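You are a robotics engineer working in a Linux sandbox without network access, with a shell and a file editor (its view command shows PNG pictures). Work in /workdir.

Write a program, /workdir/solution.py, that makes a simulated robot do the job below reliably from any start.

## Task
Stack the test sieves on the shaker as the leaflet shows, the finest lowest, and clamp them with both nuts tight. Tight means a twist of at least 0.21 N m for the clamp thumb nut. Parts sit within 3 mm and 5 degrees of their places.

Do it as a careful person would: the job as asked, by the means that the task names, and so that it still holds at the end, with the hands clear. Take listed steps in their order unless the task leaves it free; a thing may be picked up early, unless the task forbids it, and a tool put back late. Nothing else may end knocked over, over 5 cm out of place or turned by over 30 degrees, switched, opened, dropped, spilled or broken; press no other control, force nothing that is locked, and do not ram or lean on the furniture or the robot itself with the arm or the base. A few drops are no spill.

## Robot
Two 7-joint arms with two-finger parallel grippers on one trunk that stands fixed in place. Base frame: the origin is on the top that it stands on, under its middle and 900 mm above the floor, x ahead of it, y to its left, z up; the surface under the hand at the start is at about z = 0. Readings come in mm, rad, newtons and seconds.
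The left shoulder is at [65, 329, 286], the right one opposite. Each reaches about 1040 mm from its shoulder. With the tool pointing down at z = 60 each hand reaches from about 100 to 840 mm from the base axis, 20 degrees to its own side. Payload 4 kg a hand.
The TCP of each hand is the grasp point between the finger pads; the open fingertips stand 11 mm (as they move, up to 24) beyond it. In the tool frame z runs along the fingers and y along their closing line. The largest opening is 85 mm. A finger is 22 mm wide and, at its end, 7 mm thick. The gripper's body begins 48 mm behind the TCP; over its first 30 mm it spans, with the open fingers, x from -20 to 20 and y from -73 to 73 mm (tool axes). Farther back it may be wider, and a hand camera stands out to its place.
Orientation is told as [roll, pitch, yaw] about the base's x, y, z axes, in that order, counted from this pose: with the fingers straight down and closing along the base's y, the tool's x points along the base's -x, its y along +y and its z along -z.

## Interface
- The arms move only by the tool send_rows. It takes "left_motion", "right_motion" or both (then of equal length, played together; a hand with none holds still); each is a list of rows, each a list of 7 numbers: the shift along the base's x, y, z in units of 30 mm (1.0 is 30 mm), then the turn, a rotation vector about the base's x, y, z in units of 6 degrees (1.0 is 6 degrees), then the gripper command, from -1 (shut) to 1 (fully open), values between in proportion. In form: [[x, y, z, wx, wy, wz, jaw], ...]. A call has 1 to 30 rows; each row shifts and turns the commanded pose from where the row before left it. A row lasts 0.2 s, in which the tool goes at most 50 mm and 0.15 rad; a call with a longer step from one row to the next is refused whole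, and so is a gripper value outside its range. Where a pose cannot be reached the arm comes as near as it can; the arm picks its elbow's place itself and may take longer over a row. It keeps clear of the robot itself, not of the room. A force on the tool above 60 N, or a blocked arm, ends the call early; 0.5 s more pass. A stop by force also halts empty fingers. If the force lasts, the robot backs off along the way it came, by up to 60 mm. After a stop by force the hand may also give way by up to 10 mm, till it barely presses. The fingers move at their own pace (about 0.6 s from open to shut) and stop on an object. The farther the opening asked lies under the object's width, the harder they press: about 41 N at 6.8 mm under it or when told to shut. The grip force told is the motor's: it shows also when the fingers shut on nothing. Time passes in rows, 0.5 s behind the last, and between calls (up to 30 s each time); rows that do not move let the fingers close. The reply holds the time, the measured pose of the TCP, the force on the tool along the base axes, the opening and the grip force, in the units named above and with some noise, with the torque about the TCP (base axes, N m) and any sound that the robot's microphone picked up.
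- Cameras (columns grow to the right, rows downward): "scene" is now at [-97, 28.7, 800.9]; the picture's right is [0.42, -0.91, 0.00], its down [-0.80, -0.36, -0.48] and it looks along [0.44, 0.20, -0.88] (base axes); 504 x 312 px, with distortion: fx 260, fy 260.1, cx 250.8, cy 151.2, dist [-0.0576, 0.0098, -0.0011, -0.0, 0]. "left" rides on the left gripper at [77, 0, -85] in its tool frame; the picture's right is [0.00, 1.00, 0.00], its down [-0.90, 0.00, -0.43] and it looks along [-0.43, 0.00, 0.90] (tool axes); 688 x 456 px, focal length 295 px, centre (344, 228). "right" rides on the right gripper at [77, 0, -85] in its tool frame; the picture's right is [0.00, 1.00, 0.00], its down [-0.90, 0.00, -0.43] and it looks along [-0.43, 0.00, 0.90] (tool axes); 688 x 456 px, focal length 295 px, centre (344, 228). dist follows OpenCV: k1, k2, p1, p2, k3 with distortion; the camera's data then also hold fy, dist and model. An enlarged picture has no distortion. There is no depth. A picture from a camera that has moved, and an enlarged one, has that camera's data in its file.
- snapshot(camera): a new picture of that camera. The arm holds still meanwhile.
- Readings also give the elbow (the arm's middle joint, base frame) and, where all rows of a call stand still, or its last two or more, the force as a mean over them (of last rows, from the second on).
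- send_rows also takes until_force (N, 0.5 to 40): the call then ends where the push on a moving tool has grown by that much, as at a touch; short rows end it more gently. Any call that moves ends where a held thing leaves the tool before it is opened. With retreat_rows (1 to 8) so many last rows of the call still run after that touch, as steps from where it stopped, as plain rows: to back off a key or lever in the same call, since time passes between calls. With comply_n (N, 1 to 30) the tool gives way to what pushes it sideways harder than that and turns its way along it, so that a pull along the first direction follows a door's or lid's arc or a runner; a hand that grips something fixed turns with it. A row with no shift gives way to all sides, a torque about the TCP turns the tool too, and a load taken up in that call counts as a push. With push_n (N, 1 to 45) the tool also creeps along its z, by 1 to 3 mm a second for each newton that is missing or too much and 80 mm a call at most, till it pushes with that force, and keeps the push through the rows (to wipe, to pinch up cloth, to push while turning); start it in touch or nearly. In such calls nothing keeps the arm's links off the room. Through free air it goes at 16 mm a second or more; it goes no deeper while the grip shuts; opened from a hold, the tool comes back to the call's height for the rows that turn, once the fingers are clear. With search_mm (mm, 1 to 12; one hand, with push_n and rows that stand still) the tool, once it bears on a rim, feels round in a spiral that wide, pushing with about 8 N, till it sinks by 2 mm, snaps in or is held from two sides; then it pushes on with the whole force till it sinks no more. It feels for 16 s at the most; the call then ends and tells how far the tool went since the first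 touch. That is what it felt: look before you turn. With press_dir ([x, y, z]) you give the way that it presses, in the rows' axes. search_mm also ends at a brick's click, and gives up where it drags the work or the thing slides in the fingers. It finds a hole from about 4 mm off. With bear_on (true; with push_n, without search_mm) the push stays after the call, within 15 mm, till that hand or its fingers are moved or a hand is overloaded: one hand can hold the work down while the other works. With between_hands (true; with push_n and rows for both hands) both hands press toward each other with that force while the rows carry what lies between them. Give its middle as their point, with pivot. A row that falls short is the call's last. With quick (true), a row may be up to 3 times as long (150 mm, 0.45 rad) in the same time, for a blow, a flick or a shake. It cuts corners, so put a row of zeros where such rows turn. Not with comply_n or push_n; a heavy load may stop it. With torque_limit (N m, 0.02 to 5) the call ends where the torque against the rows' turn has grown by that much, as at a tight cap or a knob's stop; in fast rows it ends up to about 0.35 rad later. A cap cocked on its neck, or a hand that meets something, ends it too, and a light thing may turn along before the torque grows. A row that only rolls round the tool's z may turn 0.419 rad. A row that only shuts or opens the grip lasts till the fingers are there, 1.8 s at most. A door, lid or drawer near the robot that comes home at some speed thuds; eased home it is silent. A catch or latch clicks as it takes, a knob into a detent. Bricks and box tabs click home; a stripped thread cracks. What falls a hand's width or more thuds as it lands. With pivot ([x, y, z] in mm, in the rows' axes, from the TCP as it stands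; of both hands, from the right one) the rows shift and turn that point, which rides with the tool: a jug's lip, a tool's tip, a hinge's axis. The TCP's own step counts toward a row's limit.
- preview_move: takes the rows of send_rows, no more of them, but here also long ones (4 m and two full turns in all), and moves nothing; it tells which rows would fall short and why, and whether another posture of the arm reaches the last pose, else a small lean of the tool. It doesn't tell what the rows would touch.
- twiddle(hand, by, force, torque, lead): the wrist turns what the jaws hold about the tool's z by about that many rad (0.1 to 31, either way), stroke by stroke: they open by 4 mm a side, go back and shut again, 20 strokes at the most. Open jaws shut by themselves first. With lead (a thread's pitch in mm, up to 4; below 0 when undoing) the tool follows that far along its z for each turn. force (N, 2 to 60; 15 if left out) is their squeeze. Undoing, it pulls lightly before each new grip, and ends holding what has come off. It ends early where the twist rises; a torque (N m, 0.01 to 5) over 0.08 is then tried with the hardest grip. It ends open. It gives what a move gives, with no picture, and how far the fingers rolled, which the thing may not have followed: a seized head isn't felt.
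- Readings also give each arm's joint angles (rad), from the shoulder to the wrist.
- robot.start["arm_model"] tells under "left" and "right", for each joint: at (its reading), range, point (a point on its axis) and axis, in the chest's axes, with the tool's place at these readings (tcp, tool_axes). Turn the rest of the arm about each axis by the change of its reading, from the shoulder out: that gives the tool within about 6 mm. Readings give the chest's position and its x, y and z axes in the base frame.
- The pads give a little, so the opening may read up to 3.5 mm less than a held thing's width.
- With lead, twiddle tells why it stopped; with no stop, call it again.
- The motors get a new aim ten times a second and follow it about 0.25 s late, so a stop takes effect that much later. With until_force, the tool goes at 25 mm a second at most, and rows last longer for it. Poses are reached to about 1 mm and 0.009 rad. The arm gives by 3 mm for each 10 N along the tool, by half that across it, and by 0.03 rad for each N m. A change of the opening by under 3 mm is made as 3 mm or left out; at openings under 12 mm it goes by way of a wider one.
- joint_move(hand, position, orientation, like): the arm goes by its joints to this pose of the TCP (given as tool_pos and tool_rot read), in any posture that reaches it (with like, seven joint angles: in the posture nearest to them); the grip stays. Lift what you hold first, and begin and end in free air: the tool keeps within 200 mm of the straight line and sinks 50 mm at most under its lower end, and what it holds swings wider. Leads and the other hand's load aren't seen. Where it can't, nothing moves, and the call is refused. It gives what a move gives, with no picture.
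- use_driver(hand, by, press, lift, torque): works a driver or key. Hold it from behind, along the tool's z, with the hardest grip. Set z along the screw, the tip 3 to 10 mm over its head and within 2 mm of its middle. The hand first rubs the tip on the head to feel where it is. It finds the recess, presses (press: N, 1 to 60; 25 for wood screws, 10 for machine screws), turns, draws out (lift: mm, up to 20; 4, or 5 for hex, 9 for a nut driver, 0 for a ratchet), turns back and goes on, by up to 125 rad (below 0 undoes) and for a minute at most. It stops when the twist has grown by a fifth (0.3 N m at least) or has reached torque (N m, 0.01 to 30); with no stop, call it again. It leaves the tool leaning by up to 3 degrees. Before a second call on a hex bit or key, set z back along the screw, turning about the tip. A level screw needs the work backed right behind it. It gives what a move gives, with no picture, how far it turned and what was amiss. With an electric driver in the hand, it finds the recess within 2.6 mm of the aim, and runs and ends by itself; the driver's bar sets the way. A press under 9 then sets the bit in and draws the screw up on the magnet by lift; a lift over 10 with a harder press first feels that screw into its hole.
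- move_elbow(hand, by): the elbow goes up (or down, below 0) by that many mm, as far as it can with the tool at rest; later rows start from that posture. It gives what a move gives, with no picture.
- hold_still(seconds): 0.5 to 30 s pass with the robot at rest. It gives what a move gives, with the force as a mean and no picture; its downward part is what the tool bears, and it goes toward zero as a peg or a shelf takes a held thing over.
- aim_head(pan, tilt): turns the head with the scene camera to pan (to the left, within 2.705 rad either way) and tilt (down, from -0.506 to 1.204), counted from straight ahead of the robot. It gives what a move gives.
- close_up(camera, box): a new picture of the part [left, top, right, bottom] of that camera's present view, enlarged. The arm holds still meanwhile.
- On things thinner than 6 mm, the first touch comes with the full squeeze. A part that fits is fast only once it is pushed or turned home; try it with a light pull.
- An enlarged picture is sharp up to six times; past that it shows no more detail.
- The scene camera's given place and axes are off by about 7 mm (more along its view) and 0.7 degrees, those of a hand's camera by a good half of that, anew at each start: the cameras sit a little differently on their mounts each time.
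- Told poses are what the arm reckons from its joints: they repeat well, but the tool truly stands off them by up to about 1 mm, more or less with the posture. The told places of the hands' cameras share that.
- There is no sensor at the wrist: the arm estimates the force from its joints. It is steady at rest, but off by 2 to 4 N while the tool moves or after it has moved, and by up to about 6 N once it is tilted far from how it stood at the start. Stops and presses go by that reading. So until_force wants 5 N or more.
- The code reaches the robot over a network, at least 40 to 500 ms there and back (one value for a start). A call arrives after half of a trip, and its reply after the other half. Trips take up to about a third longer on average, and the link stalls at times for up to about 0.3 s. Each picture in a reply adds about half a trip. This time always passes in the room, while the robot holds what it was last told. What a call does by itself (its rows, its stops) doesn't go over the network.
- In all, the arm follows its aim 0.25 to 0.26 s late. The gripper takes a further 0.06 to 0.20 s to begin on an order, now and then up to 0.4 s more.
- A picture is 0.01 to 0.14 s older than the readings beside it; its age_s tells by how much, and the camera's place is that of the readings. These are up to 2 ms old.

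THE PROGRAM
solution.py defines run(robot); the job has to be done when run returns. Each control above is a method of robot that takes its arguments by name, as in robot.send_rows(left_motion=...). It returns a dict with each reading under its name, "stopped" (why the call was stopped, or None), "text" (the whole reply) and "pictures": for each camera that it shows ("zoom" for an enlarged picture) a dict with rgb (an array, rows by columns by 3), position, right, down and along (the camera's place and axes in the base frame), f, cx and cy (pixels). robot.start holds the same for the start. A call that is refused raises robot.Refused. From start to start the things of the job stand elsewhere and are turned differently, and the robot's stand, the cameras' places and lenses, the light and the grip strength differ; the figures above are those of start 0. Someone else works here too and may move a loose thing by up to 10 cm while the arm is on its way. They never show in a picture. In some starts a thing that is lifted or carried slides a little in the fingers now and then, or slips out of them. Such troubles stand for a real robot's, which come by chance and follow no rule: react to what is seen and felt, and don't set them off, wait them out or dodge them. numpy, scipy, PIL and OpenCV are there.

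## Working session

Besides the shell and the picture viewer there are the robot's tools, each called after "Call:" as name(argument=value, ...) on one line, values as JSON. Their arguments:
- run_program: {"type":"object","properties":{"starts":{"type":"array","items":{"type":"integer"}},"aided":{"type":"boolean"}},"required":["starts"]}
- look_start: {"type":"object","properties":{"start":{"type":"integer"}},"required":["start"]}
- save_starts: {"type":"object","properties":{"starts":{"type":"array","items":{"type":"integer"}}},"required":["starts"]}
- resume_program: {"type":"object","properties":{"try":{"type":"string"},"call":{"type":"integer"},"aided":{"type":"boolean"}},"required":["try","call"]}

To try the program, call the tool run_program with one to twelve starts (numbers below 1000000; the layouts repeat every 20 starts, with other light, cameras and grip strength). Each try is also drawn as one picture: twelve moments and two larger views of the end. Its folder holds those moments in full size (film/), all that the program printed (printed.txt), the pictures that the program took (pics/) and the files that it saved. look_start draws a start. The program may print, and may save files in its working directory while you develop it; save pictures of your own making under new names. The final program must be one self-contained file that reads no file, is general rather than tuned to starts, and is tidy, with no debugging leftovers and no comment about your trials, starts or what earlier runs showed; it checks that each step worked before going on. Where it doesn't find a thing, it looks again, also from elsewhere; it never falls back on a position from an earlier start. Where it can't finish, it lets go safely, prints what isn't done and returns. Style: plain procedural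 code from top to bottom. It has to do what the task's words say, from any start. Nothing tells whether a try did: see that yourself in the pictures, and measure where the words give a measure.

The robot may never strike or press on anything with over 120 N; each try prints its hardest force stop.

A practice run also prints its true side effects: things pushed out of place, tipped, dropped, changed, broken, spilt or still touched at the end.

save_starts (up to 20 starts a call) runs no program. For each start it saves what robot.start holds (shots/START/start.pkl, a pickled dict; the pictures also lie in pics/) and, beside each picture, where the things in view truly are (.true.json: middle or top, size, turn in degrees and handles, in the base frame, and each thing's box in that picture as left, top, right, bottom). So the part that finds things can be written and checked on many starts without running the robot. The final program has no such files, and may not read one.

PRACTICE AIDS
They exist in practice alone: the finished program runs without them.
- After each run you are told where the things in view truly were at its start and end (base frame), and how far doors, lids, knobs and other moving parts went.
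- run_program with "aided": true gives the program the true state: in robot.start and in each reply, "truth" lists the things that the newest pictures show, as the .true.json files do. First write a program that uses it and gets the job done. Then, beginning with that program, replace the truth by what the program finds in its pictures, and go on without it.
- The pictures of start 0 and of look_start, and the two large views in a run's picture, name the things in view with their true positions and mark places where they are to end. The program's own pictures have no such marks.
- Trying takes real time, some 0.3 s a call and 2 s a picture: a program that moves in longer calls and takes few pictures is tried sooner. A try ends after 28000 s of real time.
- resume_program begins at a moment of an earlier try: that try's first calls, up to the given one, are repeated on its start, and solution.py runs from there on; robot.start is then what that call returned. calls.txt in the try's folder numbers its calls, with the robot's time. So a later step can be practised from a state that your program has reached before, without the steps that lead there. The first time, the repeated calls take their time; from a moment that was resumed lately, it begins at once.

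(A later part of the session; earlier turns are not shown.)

Call:
run_program(starts=[91,92,93,94,95,96,97,98,99], aided=false)

```text
start 91: the program ran to its end; ended at 2602 s after 1198 calls; force stops 0; side effects: none; picture: runs/029_start91/film.png
truly, at the start (base frame, mm): sieve shaker middle [343.0, -20.0, 123.0], turned -88.0 degrees; catch pan middle [370.0, -296.0, 25.0], turned 47.0 degrees; test sieve middle [422.0, 117.0, 25.0], turned -147.0 degrees; test sieve middle [229.0, -179.0, 25.0], turned 38.0 degrees; test sieve middle [215.0, 215.0, 25.0], turned -135.0 degrees; test sieve middle [458.0, -70.0, 25.0], turned 5.0 degrees; test sieve middle [448.0, 14.0, 25.0], turned 44.0 degrees; test sieve middle [275.0, -300.0, 25.0], turned 102.0 degrees; sieve lid middle [333.0, 209.0, 24.0], turned -80.0 degrees; clamp bar middle [243.0, -23.0, 25.0], turned -88.0 degrees; clamp thumb nut middle [242.0, 109.0, 20.0], turned -121.0 degrees; clamp thumb nut middle [193.0, -295.0, 15.0], turned -90.0 degrees; print key middle [593.0, -160.0, 79.0], slid to -0.0 (shut 0.0, open 3.0); label printer cover middle [661.0, -120.0, 91.0], turned to -0.0 degrees (shut 0.0, open 95.0); sealer jaw middle [640.0, -451.0, 160.0], turned to -24.0 degrees (shut -24.0, open 0.0); sieve stack leaflet middle [638.0, 221.0, 133.0], turned -93.0 degrees
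truly, at the end (base frame, mm): sieve shaker middle [343.0, -20.0, 123.0], turned -88.0 degrees; catch pan middle [343.0, -20.0, 59.0], turned -100.0 degrees; test sieve middle [343.0, -20.0, 79.0], turned 163.0 degrees; test sieve middle [343.0, -20.0, 99.0], turned -165.0 degrees; test sieve middle [343.0, -20.0, 119.0], turned -149.0 degrees; test sieve middle [343.0, -20.0, 139.0], turned 179.0 degrees; test sieve middle [343.0, -20.0, 159.0], turned 20.0 degrees; test sieve middle [343.0, -20.0, 179.0], turned 9.0 degrees; sieve lid middle [315.0, 91.0, 24.0], turned 3.0 degrees; clamp bar middle [243.0, -23.0, 25.0], turned -88.0 degrees; clamp thumb nut middle [243.0, 109.0, 20.0], turned -121.0 degrees; clamp thumb nut middle [193.0, -295.0, 15.0], turned -90.0 degrees; teal t-shirt middle [98.0, 734.0, 32.0], its own corners (two of the hem, then the upper outer ends) [[19.0, 729.0, 1.0], [91.0, 739.0, 1.0], [147.0, 636.0, 1.0], [43.0, 811.0, 1.0]], the middle of its top edge [182.0, 712.0, 5.0], 20% lying open; bench brush middle [250.0, 670.0, 7.0], turned -82.0 degrees; probe thermometer middle [249.0, 443.0, 9.0], turned -100.0 degrees; sample pouch middle [320.0, -645.0, 6.0]
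truly, parts that move: print key slides from 0 (shut) to 3 (open) mm: -0 at the start, -0 to -0 on the way, -0 at the end; label printer cover turns from 0 (shut) to 95 (open) degrees: -0 at the start, -0 to -0 on the way, -0 at the end; sealer jaw turns from -24 (shut) to 0 (open) degrees: -24 at the start, -24 to -24 on the way, -24 at the end; grinder crank turns from 0 (shut) to 360 (open) degrees: -0 at the start, -0 to -0 on the way, -0 at the end; sealer timer dial turns from 0 (shut) to 100 (open) degrees: 0 at the start, 0 to 0 on the way, 0 at the end
Trouble: the pan slipped out of the fingers
Trouble: the lid slipped out of the fingers
While backing off: the left arm was stopped in row 1 (left hand): the held thing left the tool; the commanded pose is now the measured one
Trouble: the lid is not where it was seen
Trouble: the lid is not where it was seen
Trouble: the lid is not to be seen
Trouble: the lid is not where it was seen
Trouble: the lid is not to be seen
Trouble: the lid is not where it was seen
Trouble: the lid is not where it was seen
Trouble: the lid is not to be seen
Trouble: the lid is not to be seen
Trouble: there is no room to take the lid
Trouble: the lid is not to be seen
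Not done: the lid is not in its place.
Not done: the bar is not in its place.
Not done: the first nut is not in its place.
Not done: the second nut is not in its place.
Not done: the first nut is not known to be tight.
Not done: the second nut is not known to be tight.

start 92: the program ran to its end; ended at 1583 s after 698 calls; force stops 0; side effects: none; picture: runs/029_start92/film.png
truly, at the start (base frame, mm): sieve shaker middle [415.0, 21.0, 123.0], turned 107.0 degrees; catch pan middle [470.0, -277.0, 25.0], turned -149.0 degrees; test sieve middle [425.0, 179.0, 25.0], turned -89.0 degrees; test sieve middle [337.0, -215.0, 25.0], turned -131.0 degrees; test sieve middle [177.0, 224.0, 13.0], turned -102.0 degrees; test sieve middle [432.0, -121.0, 25.0], turned -29.0 degrees; test sieve middle [316.0, 246.0, 25.0], turned -142.0 degrees; test sieve middle [214.0, -173.0, 22.0], turned -81.0 degrees; sieve lid middle [451.0, 261.0, 24.0], turned -115.0 degrees; clamp bar middle [263.0, 25.0, 25.0], turned -89.0 degrees; clamp thumb nut middle [255.0, 374.0, 8.0], turned -16.0 degrees; clamp thumb nut middle [136.0, -233.0, 8.0], turned 140.0 degrees; print key middle [593.0, -110.0, 79.0], slid to -0.0 (shut 0.0, open 3.0); sieve stack leaflet middle [612.0, 260.0, 133.0], turned -90.0 degrees; label printer cover middle [661.0, -70.0, 91.0], turned to -0.0 degrees (shut 0.0, open 95.0); roasted bean jar middle [410.0, 400.0, 50.0], turned -90.0 degrees
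truly, at the end (base frame, mm): sieve shaker middle [415.0, 22.0, 123.0], turned 108.0 degrees; catch pan middle [415.0, 22.0, 59.0], turned 47.0 degrees; test sieve middle [415.0, 22.0, 79.0], turned 0.0 degrees; test sieve middle [415.0, 22.0, 99.0], turned 120.0 degrees; test sieve middle [415.0, 22.0, 119.0], turned -131.0 degrees; test sieve middle [415.0, 22.0, 139.0], turned 141.0 degrees; test sieve middle [414.0, 22.0, 159.0], turned -74.0 degrees; test sieve middle [414.0, 23.0, 179.0], turned -173.0 degrees; sieve lid middle [414.0, 23.0, 198.0], turned 120.0 degrees; clamp bar middle [415.0, 22.0, 215.0], turned -72.0 degrees; clamp thumb nut middle [432.0, -34.0, 228.0], turned -160.0 degrees; clamp thumb nut middle [397.0, 77.0, 228.0], turned -158.0 degrees; probe thermometer middle [252.0, 500.0, 9.0], turned -102.0 degrees; teal t-shirt middle [98.0, 784.0, 32.0], its own corners (two of the hem, then the upper outer ends) [[19.0, 779.0, 1.0], [91.0, 789.0, 1.0], [147.0, 686.0, 1.0], [43.0, 861.0, 1.0]], the middle of its top edge [182.0, 762.0, 5.0], 20% lying open; sample pouch middle [320.0, -595.0, 6.0]; cup of grounds middle [370.0, 530.0, 33.0], turned -90.0 degrees
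truly, parts that move: print key slides from 0 (shut) to 3 (open) mm: -0 at the start, -0 to -0 on the way, -0 at the end; label printer cover turns from 0 (shut) to 95 (open) degrees: -0 at the start, -0 to -0 on the way, -0 at the end; sealer jaw turns from -24 (shut) to 0 (open) degrees: -24 at the start, -24 to -24 on the way, -24 at the end; grinder crank turns from 0 (shut) to 360 (open) degrees: -0 at the start, -0 to -0 on the way, -0 at the end; sealer timer dial turns from 0 (shut) to 100 (open) degrees: 0 at the start, 0 to 0 on the way, 0 at the end
The sieves are stacked and both nuts are tight.

start 93: the program ran to its end; ended at 1710 s after 728 calls; force stops 0; side effects: none; picture: runs/029_start93/film.png
truly, at the start (base frame, mm): sieve shaker middle [367.0, 13.0, 123.0], turned 89.0 degrees; catch pan middle [440.0, -221.0, 25.0], turned -5.0 degrees; test sieve middle [439.0, 155.0, 25.0], turned -134.0 degrees; test sieve middle [323.0, -120.0, 25.0], turned -70.0 degrees; test sieve middle [260.0, 318.0, 25.0], turned -8.0 degrees; test sieve middle [216.0, -138.0, 25.0], turned -35.0 degrees; test sieve middle [325.0, 166.0, 25.0], turned 127.0 degrees; test sieve middle [310.0, -291.0, 21.0], turned -129.0 degrees; sieve lid middle [410.0, 258.0, 24.0], turned 11.0 degrees; clamp bar middle [250.0, 30.0, 25.0], turned -90.0 degrees; clamp thumb nut middle [213.0, 250.0, 20.0], turned -12.0 degrees; clamp thumb nut middle [208.0, -318.0, 8.0], turned -123.0 degrees; sieve stack leaflet middle [647.0, 246.0, 133.0], turned -84.0 degrees; roasted bean jar middle [410.0, 400.0, 50.0], turned -90.0 degrees; print key middle [593.0, -110.0, 79.0], slid to -0.0 (shut 0.0, open 3.0); sieve board middle [335.0, 30.0, 10.0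], turned -90.0 degrees
truly, at the end (base frame, mm): sieve shaker middle [367.0, 13.0, 123.0], turned 89.0 degrees; catch pan middle [367.0, 13.0, 59.0], turned 86.0 degrees; test sieve middle [368.0, 13.0, 79.0], turned 111.0 degrees; test sieve middle [368.0, 13.0, 99.0], turned 172.0 degrees; test sieve middle [367.0, 13.0, 119.0], turned 69.0 degrees; test sieve middle [367.0, 13.0, 139.0], turned -8.0 degrees; test sieve middle [367.0, 13.0, 159.0], turned 107.0 degrees; test sieve middle [367.0, 12.0, 179.0], turned 107.0 degrees; sieve lid middle [366.0, 12.0, 198.0], turned 56.0 degrees; clamp bar middle [367.0, 12.0, 215.0], turned -91.0 degrees; clamp thumb nut middle [366.0, -45.0, 228.0], turned 60.0 degrees; clamp thumb nut middle [368.0, 71.0, 228.0], turned 83.0 degrees; probe thermometer middle [249.0, 493.0, 9.0], turned -100.0 degrees; teal t-shirt middle [98.0, 784.0, 32.0], its own corners (two of the hem, then the upper outer ends) [[19.0, 779.0, 1.0], [91.0, 789.0, 1.0], [147.0, 686.0, 1.0], [43.0, 861.0, 1.0]], the middle of its top edge [182.0, 762.0, 5.0], 20% lying open; bench brush middle [250.0, 720.0, 7.0], turned -82.0 degrees; sample pouch middle [320.0, -595.0, 6.0]
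truly, parts that move: print key slides from 0 (shut) to 3 (open) mm: -0 at the start, -0 to -0 on the way, -0 at the end; sealer jaw turns from -24 (shut) to 0 (open) degrees: -24 at the start, -24 to -24 on the way, -24 at the end; label printer cover turns from 0 (shut) to 95 (open) degrees: -0 at the start, -0 to -0 on the way, -0 at the end; grinder crank turns from 0 (shut) to 360 (open) degrees: -0 at the start, -0 to -0 on the way, -0 at the end; sealer timer dial turns from 0 (shut) to 100 (open) degrees: 0 at the start, 0 to 0 on the way, 0 at the end
Trouble: the 1200 um sieve has been moved
The sieves are stacked and both nuts are tight.

start 94: the program ran to its end; ended at 1635 s after 716 calls; force stops 0; side effects: none; picture: runs/029_start94/film.png
truly, at the start (base frame, mm): sieve shaker middle [350.0, -20.0, 123.0], turned -90.0 degrees; catch pan middle [445.0, -246.0, 25.0], turned -114.0 degrees; test sieve middle [459.0, 83.0, 25.0], turned -22.0 degrees; test sieve middle [212.0, -213.0, 25.0], turned -34.0 degrees; test sieve middle [279.0, 244.0, 25.0], turned 74.0 degrees; test sieve middle [473.0, -144.0, 23.0], turned -3.0 degrees; test sieve middle [323.0, 130.0, 25.0], turned -10.0 degrees; test sieve middle [284.0, -339.0, 22.0], turned -154.0 degrees; sieve lid middle [409.0, 242.0, 24.0], turned 23.0 degrees; clamp bar middle [250.0, -20.0, 25.0], turned -90.0 degrees; clamp thumb nut middle [243.0, 115.0, 20.0], turned -90.0 degrees; clamp thumb nut middle [166.0, -311.0, 8.0], turned 123.0 degrees; sieve stack leaflet middle [646.0, 183.0, 133.0], turned -87.0 degrees; sealer jaw middle [640.0, -451.0, 160.0], turned to -24.0 degrees (shut -24.0, open 0.0); roasted bean jar middle [410.0, 350.0, 50.0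], turned -90.0 degrees; print key middle [593.0, -160.0, 79.0], slid to -0.0 (shut 0.0, open 3.0)
truly, at the end (base frame, mm): sieve shaker middle [350.0, -20.0, 123.0], turned -90.0 degrees; catch pan middle [350.0, -20.0, 59.0], turned 118.0 degrees; test sieve middle [350.0, -20.0, 79.0], turned 153.0 degrees; test sieve middle [350.0, -20.0, 99.0], turned -159.0 degrees; test sieve middle [350.0, -20.0, 119.0], turned -56.0 degrees; test sieve middle [349.0, -20.0, 139.0], turned 133.0 degrees; test sieve middle [349.0, -20.0, 159.0], turned -133.0 degrees; test sieve middle [349.0, -20.0, 179.0], turned 92.0 degrees; sieve lid middle [349.0, -20.0, 198.0], turned 76.0 degrees; clamp bar middle [350.0, -21.0, 215.0], turned -90.0 degrees; clamp thumb nut middle [350.0, -78.0, 228.0], turned 133.0 degrees; clamp thumb nut middle [350.0, 38.0, 228.0], turned 151.0 degrees; teal t-shirt middle [98.0, 734.0, 32.0], its own corners (two of the hem, then the upper outer ends) [[19.0, 729.0, 1.0], [91.0, 739.0, 1.0], [147.0, 636.0, 1.0], [43.0, 811.0, 1.0]], the middle of its top edge [182.0, 712.0, 5.0], 20% lying open; bench brush middle [250.0, 670.0, 7.0], turned -82.0 degrees; probe thermometer middle [249.0, 443.0, 9.0], turned -100.0 degrees; sample pouch middle [320.0, -645.0, 6.0]
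truly, parts that move: sealer jaw turns from -24 (shut) to 0 (open) degrees: -24 at the start, -24 to -24 on the way, -24 at the end; print key slides from 0 (shut) to 3 (open) mm: -0 at the start, -0 to -0 on the way, -0 at the end; label printer cover turns from 0 (shut) to 95 (open) degrees: -0 at the start, -0 to -0 on the way, -0 at the end; grinder crank turns from 0 (shut) to 360 (open) degrees: -0 at the start, -0 to -0 on the way, -0 at the end; sealer timer dial turns from 0 (shut) to 100 (open) degrees: 0 at the start, 0 to 0 on the way, 0 at the end
The sieves are stacked and both nuts are tight.

start 95: the program ran to its end; ended at 1441 s after 700 calls; force stops 0; side effects: none; picture: runs/029_start95/film.png
truly, at the start (base frame, mm): sieve shaker middle [300.0, 30.0, 123.0], turned -90.0 degrees; catch pan middle [169.0, -168.0, 25.0], turned 143.0 degrees; test sieve middle [388.0, 171.0, 25.0], turned -177.0 degrees; test sieve middle [377.0, -150.0, 25.0], turned 9.0 degrees; test sieve middle [193.0, 211.0, 25.0], turned 153.0 degrees; test sieve middle [403.0, -27.0, 25.0], turned 140.0 degrees; test sieve middle [302.0, 165.0, 25.0], turned 95.0 degrees; test sieve middle [253.0, -290.0, 22.0], turned -179.0 degrees; sieve lid middle [394.0, 274.0, 24.0], turned -26.0 degrees; clamp bar middle [200.0, 30.0, 25.0], turned -90.0 degrees; clamp thumb nut middle [190.0, 350.0, 13.0], turned -71.0 degrees; clamp thumb nut middle [169.0, -338.0, 8.0], turned 105.0 degrees; sieve stack leaflet middle [563.0, 252.0, 133.0], turned -87.0 degrees; print key middle [543.0, -110.0, 79.0], slid to -0.0 (shut 0.0, open 3.0); label printer cover middle [611.0, -70.0, 91.0], turned to -0.0 degrees (shut 0.0, open 95.0); sieve board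 middle [285.0, 30.0, 10.0], turned -90.0 degrees
truly, at the end (base frame, mm): sieve shaker middle [300.0, 30.0, 123.0], turned -90.0 degrees; catch pan middle [300.0, 31.0, 59.0], turned 163.0 degrees; test sieve middle [300.0, 30.0, 79.0], turned 16.0 degrees; test sieve middle [300.0, 31.0, 99.0], turned -99.0 degrees; test sieve middle [299.0, 31.0, 119.0], turned -147.0 degrees; test sieve middle [299.0, 31.0, 139.0], turned 145.0 degrees; test sieve middle [300.0, 31.0, 159.0], turned -69.0 degrees; test sieve middle [299.0, 31.0, 179.0], turned -120.0 degrees; sieve lid middle [300.0, 31.0, 198.0], turned -147.0 degrees; clamp bar middle [300.0, 31.0, 215.0], turned -90.0 degrees; clamp thumb nut middle [300.0, 88.0, 228.0], turned -120.0 degrees; clamp thumb nut middle [300.0, -28.0, 228.0], turned -8.0 degrees; probe thermometer middle [199.0, 493.0, 9.0], turned -100.0 degrees; sample pouch middle [270.0, -595.0, 6.0]; cup of grounds middle [320.0, 530.0, 33.0], turned -90.0 degrees; teal t-shirt middle [48.0, 784.0, 32.0], its own corners (two of the hem, then the upper outer ends) [[-31.0, 779.0, 1.0], [41.0, 789.0, 1.0], [98.0, 686.0, 1.0], [-7.0, 861.0, 1.0]], the middle of its top edge [132.0, 762.0, 5.0], 20% lying open
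truly, parts that move: print key slides from 0 (shut) to 3 (open) mm: -0 at the start, -0 to -0 on the way, -0 at the end; label printer cover turns from 0 (shut) to 95 (open) degrees: -0 at the start, -0 to -0 on the way, -0 at the end; grinder crank turns from 0 (shut) to 360 (open) degrees: -0 at the start, -0 to -0 on the way, -0 at the end; sealer jaw turns from -24 (shut) to 0 (open) degrees: -24 at the start, -24 to -24 on the way, -24 at the end; sealer timer dial turns from 0 (shut) to 100 (open) degrees: 0 at the start, 0 to 0 on the way, 0 at the end
The sieves are stacked and both nuts are tight.

start 96: the program ran to its end; ended at 2320 s after 1142 calls; force stops 0; side effects: none; picture: runs/029_start96/film.png
truly, at the start (base frame, mm): sieve shaker middle [350.0, 30.0, 123.0], turned -90.0 degrees; catch pan middle [444.0, -254.0, 25.0], turned -125.0 degrees; test sieve middle [463.0, 82.0, 25.0], turned 6.0 degrees; test sieve middle [274.0, -128.0, 25.0], turned 92.0 degrees; test sieve middle [251.0, 303.0, 25.0], turned 145.0 degrees; test sieve middle [442.0, -107.0, 25.0], turned -29.0 degrees; test sieve middle [323.0, 180.0, 25.0], turned -10.0 degrees; test sieve middle [310.0, -255.0, 25.0], turned -12.0 degrees; sieve lid middle [430.0, 209.0, 24.0], turned -155.0 degrees; clamp bar middle [250.0, 30.0, 25.0], turned -90.0 degrees; clamp thumb nut middle [170.0, 298.0, 8.0], turned 71.0 degrees; clamp thumb nut middle [227.0, -334.0, 8.0], turned 5.0 degrees; print key middle [593.0, -110.0, 79.0], slid to -0.0 (shut 0.0, open 3.0); sieve stack leaflet middle [651.0, 257.0, 133.0], turned -95.0 degrees; roasted bean jar middle [410.0, 400.0, 50.0], turned -90.0 degrees; label printer cover middle [661.0, -70.0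, 91.0], turned to -0.0 degrees (shut 0.0, open 95.0)
truly, at the end (base frame, mm): sieve shaker middle [350.0, 30.0, 123.0], turned -90.0 degrees; catch pan middle [350.0, 30.0, 59.0], turned -48.0 degrees; test sieve middle [350.0, 31.0, 79.0], turned -178.0 degrees; test sieve middle [350.0, 31.0, 99.0], turned -34.0 degrees; test sieve middle [351.0, 30.0, 119.0], turned -68.0 degrees; test sieve middle [350.0, 30.0, 139.0], turned -161.0 degrees; test sieve middle [350.0, 30.0, 159.0], turned -151.0 degrees; test sieve middle [350.0, 29.0, 179.0], turned -64.0 degrees; sieve lid middle [276.0, 218.0, 28.0], turned -30.0 degrees; clamp bar middle [250.0, 30.0, 25.0], turned -90.0 degrees; clamp thumb nut middle [170.0, 298.0, 8.0], turned 71.0 degrees; clamp thumb nut middle [227.0, -334.0, 8.0], turned 5.0 degrees; probe thermometer middle [249.0, 493.0, 9.0], turned -100.0 degrees; teal t-shirt middle [98.0, 784.0, 32.0], its own corners (two of the hem, then the upper outer ends) [[19.0, 779.0, 1.0], [91.0, 789.0, 1.0], [148.0, 686.0, 1.0], [43.0, 861.0, 1.0]], the middle of its top edge [182.0, 762.0, 5.0], 20% lying open; sample pouch middle [320.0, -595.0, 6.0]; cup of grounds middle [370.0, 530.0, 33.0], turned -90.0 degrees
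truly, parts that move: print key slides from 0 (shut) to 3 (open) mm: -0 at the start, -0 to -0 on the way, -0 at the end; label printer cover turns from 0 (shut) to 95 (open) degrees: -0 at the start, -0 to -0 on the way, -0 at the end; sealer jaw turns from -24 (shut) to 0 (open) degrees: -24 at the start, -24 to -24 on the way, -24 at the end; grinder crank turns from 0 (shut) to 360 (open) degrees: -0 at the start, -0 to -0 on the way, -0 at the end; sealer timer dial turns from 0 (shut) to 100 (open) degrees: 0 at the start, 0 to 0 on the way, 0 at the end
Trouble: the lid slipped out of the fingers
Trouble: the lid is not where it was seen
Trouble: the lid is not where it was seen
Trouble: the lid is not where it was seen
Trouble: the lid is not where it was seen
Trouble: the lid is not where it was seen
Trouble: the lid is not to be seen
Trouble: the lid is not to be seen
Trouble: the lid is not where it was seen
Trouble: the lid is not to be seen
Trouble: the lid is not to be seen
Trouble: the lid is not to be seen
Not done: the lid is not in its place.
Not done: the bar is not in its place.
Not done: the first nut is not in its place.
Not done: the second nut is not in its place.
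Not done: the first nut is not known to be tight.
Not done: the second nut is not known to be tight.

start 97: the program ran to its end; ended at 1338 s after 637 calls; force stops 0; side effects: none; picture: runs/029_start97/film.png
truly, at the start (base frame, mm): sieve shaker middle [350.0, 30.0, 123.0], turned -90.0 degrees; catch pan middle [379.0, -246.0, 25.0], turned 148.0 degrees; test sieve middle [454.0, 111.0, 25.0], turned 12.0 degrees; test sieve middle [396.0, -141.0, 25.0], turned 165.0 degrees; test sieve middle [267.0, 284.0, 25.0], turned 3.0 degrees; test sieve middle [457.0, -17.0, 25.0], turned 147.0 degrees; test sieve middle [323.0, 180.0, 25.0], turned -10.0 degrees; test sieve middle [295.0, -223.0, 25.0], turned -175.0 degrees; sieve lid middle [360.0, 283.0, 24.0], turned -172.0 degrees; clamp bar middle [250.0, 30.0, 25.0], turned -90.0 degrees; clamp thumb nut middle [270.0, 358.0, 8.0], turned 125.0 degrees; clamp thumb nut middle [157.0, -238.0, 8.0], turned 90.0 degrees; print key middle [593.0, -110.0, 79.0], slid to -0.0 (shut 0.0, open 3.0); sieve stack leaflet middle [642.0, 233.0, 133.0], turned -87.0 degrees; roasted bean jar middle [410.0, 400.0, 50.0], turned -90.0 degrees; label printer cover middle [661.0, -70.0, 91.0], turned to -0.0 degrees (shut 0.0, open 95.0)
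truly, at the end (base frame, mm): sieve shaker middle [350.0, 30.0, 123.0], turned -90.0 degrees; catch pan middle [351.0, 30.0, 59.0], turned 158.0 degrees; test sieve middle [351.0, 30.0, 79.0], turned 97.0 degrees; test sieve middle [350.0, 29.0, 99.0], turned 54.0 degrees; test sieve middle [350.0, 29.0, 119.0], turned -89.0 degrees; test sieve middle [350.0, 29.0, 139.0], turned -89.0 degrees; test sieve middle [351.0, 29.0, 159.0], turned 169.0 degrees; test sieve middle [351.0, 29.0, 179.0], turned -96.0 degrees; sieve lid middle [351.0, 29.0, 198.0], turned -128.0 degrees; clamp bar middle [350.0, 30.0, 215.0], turned -90.0 degrees; clamp thumb nut middle [350.0, -28.0, 228.0], turned 130.0 degrees; clamp thumb nut middle [350.0, 88.0, 228.0], turned 119.0 degrees; probe thermometer middle [249.0, 493.0, 9.0], turned -100.0 degrees; teal t-shirt middle [98.0, 784.0, 32.0], its own corners (two of the hem, then the upper outer ends) [[19.0, 779.0, 1.0], [91.0, 789.0, 1.0], [147.0, 686.0, 1.0], [43.0, 861.0, 1.0]], the middle of its top edge [182.0, 762.0, 5.0], 20% lying open; sample pouch middle [320.0, -595.0, 6.0]; cup of grounds middle [370.0, 530.0, 33.0], turned -90.0 degrees
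truly, parts that move: print key slides from 0 (shut) to 3 (open) mm: -0 at the start, -0 to -0 on the way, -0 at the end; label printer cover turns from 0 (shut) to 95 (open) degrees: -0 at the start, -0 to -0 on the way, -0 at the end; sealer jaw turns from -24 (shut) to 0 (open) degrees: -24 at the start, -24 to -24 on the way, -24 at the end; grinder crank turns from 0 (shut) to 360 (open) degrees: -0 at the start, -0 to -0 on the way, -0 at the end; sealer timer dial turns from 0 (shut) to 100 (open) degrees: 0 at the start, 0 to 0 on the way, 0 at the end
The sieves are stacked and both nuts are tight.

start 98: the program ran to its end; ended at 1467 s after 673 calls; force stops 0; side effects: none; picture: runs/029_start98/film.png
truly, at the start (base frame, mm): sieve shaker middle [354.0, 33.0, 123.0], turned -127.0 degrees; catch pan middle [400.0, -275.0, 25.0], turned 43.0 degrees; test sieve middle [365.0, 180.0, 25.0], turned -90.0 degrees; test sieve middle [273.0, -120.0, 25.0], turned -70.0 degrees; test sieve middle [122.0, 222.0, 13.0], turned -109.0 degrees; test sieve middle [388.0, -164.0, 25.0], turned -179.0 degrees; test sieve middle [285.0, 198.0, 25.0], turned 172.0 degrees; test sieve middle [278.0, -270.0, 25.0], turned -140.0 degrees; sieve lid middle [373.0, 305.0, 24.0], turned -17.0 degrees; clamp bar middle [200.0, 30.0, 25.0], turned -90.0 degrees; clamp thumb nut middle [158.0, 311.0, 20.0], turned -40.0 degrees; clamp thumb nut middle [138.0, -275.0, 15.0], turned 97.0 degrees; sieve stack leaflet middle [582.0, 234.0, 133.0], turned -90.0 degrees; print key middle [543.0, -110.0, 79.0], slid to -0.0 (shut 0.0, open 3.0); roasted bean jar middle [360.0, 400.0, 50.0], turned -90.0 degrees; label printer cover middle [611.0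, -70.0, 91.0], turned to -0.0 degrees (shut 0.0, open 95.0)
truly, at the end (base frame, mm): sieve shaker middle [354.0, 33.0, 123.0], turned -127.0 degrees; catch pan middle [354.0, 33.0, 59.0], turned 78.0 degrees; test sieve middle [354.0, 34.0, 79.0], turned 135.0 degrees; test sieve middle [354.0, 34.0, 99.0], turned -176.0 degrees; test sieve middle [354.0, 34.0, 119.0], turned 12.0 degrees; test sieve middle [354.0, 34.0, 139.0], turned -33.0 degrees; test sieve middle [354.0, 34.0, 159.0], turned -6.0 degrees; test sieve middle [353.0, 34.0, 179.0], turned 89.0 degrees; sieve lid middle [353.0, 34.0, 198.0], turned -34.0 degrees; clamp bar middle [354.0, 34.0, 215.0], turned -128.0 degrees; clamp thumb nut middle [319.0, -13.0, 228.0], turned -22.0 degrees; clamp thumb nut middle [389.0, 79.0, 228.0], turned -139.0 degrees; probe thermometer middle [199.0, 493.0, 9.0], turned -100.0 degrees; sample pouch middle [270.0, -595.0, 6.0]; cup of grounds middle [320.0, 530.0, 33.0], turned -90.0 degrees; teal t-shirt middle [48.0, 784.0, 32.0], its own corners (two of the hem, then the upper outer ends) [[-31.0, 779.0, 1.0], [41.0, 789.0, 1.0], [98.0, 686.0, 1.0], [-7.0, 861.0, 1.0]], the middle of its top edge [132.0, 762.0, 5.0], 20% lying open
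truly, parts that move: print key slides from 0 (shut) to 3 (open) mm: -0 at the start, -0 to -0 on the way, -0 at the end; label printer cover turns from 0 (shut) to 95 (open) degrees: -0 at the start, -0 to -0 on the way, -0 at the end; grinder crank turns from 0 (shut) to 360 (open) degrees: -0 at the start, -0 to -0 on the way, -0 at the end; sealer jaw turns from -24 (shut) to 0 (open) degrees: -24 at the start, -24 to -24 on the way, -24 at the end; sealer timer dial turns from 0 (shut) to 100 (open) degrees: 0 at the start, 0 to 0 on the way, 0 at the end
The sieves are stacked and both nuts are tight.

start 99: the program ran to its end; ended at 1310 s after 637 calls; force stops 0; side effects: none; picture: runs/029_start99/film.png
truly, at the start (base frame, mm): sieve shaker middle [316.0, 111.0, 123.0], turned -83.0 degrees; catch pan middle [476.0, -183.0, 22.0], turned 84.0 degrees; test sieve middle [392.0, 277.0, 25.0], turned 44.0 degrees; test sieve middle [206.0, -51.0, 25.0], turned -112.0 degrees; test sieve middle [245.0, 317.0, 25.0], turned 162.0 degrees; test sieve middle [299.0, -54.0, 25.0], turned -88.0 degrees; test sieve middle [424.0, 150.0, 25.0], turned 157.0 degrees; test sieve middle [311.0, -137.0, 25.0], turned 17.0 degrees; sieve lid middle [340.0, 384.0, 24.0], turned -69.0 degrees; clamp bar middle [217.0, 99.0, 25.0], turned -83.0 degrees; clamp thumb nut middle [251.0, 470.0, 8.0], turned 36.0 degrees; clamp thumb nut middle [193.0, -209.0, 8.0], turned -60.0 degrees; sieve stack leaflet middle [616.0, 366.0, 133.0], turned -98.0 degrees; roasted bean jar middle [410.0, 500.0, 50.0], turned -90.0 degrees; print key middle [593.0, -10.0, 79.0], slid to -0.0 (shut 0.0, open 3.0); sieve board middle [301.0, 109.0, 10.0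], turned -83.0 degrees
truly, at the end (base frame, mm): sieve shaker middle [316.0, 110.0, 123.0], turned -83.0 degrees; catch pan middle [317.0, 110.0, 59.0], turned 10.0 degrees; test sieve middle [316.0, 111.0, 79.0], turned 71.0 degrees; test sieve middle [316.0, 111.0, 99.0], turned -88.0 degrees; test sieve middle [316.0, 111.0, 119.0], turned -166.0 degrees; test sieve middle [316.0, 111.0, 139.0], turned 52.0 degrees; test sieve middle [317.0, 111.0, 159.0], turned 14.0 degrees; test sieve middle [316.0, 110.0, 179.0], turned 97.0 degrees; sieve lid middle [317.0, 110.0, 198.0], turned -51.0 degrees; clamp bar middle [317.0, 111.0, 215.0], turned -83.0 degrees; clamp thumb nut middle [323.0, 53.0, 228.0], turned -13.0 degrees; clamp thumb nut middle [310.0, 168.0, 228.0], turned -22.0 degrees; probe thermometer middle [235.0, 598.0, 9.0], turned -112.0 degrees; cup of grounds middle [370.0, 630.0, 33.0], turned -90.0 degrees; sample pouch middle [320.0, -495.0, 6.0]; roasted bean jar middle [410.0, 500.0, 50.0], turned -90.0 degrees
truly, parts that move: print key slides from 0 (shut) to 3 (open) mm: -0 at the start, -0 to -0 on the way, -0 at the end; label printer cover turns from 0 (shut) to 95 (open) degrees: -0 at the start, -0 to -0 on the way, -0 at the end; sealer jaw turns from -24 (shut) to 0 (open) degrees: -24 at the start, -24 to -24 on the way, -24 at the end; sealer timer dial turns from 0 (shut) to 100 (open) degrees: 0 at the start, 0 to 0 on the way, 0 at the end; grinder crank turns from 0 (shut) to 360 (open) degrees: -0 at the start, -0 to -0 on the way, -0 at the end
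The sieves are stacked and both nuts are tight.
```

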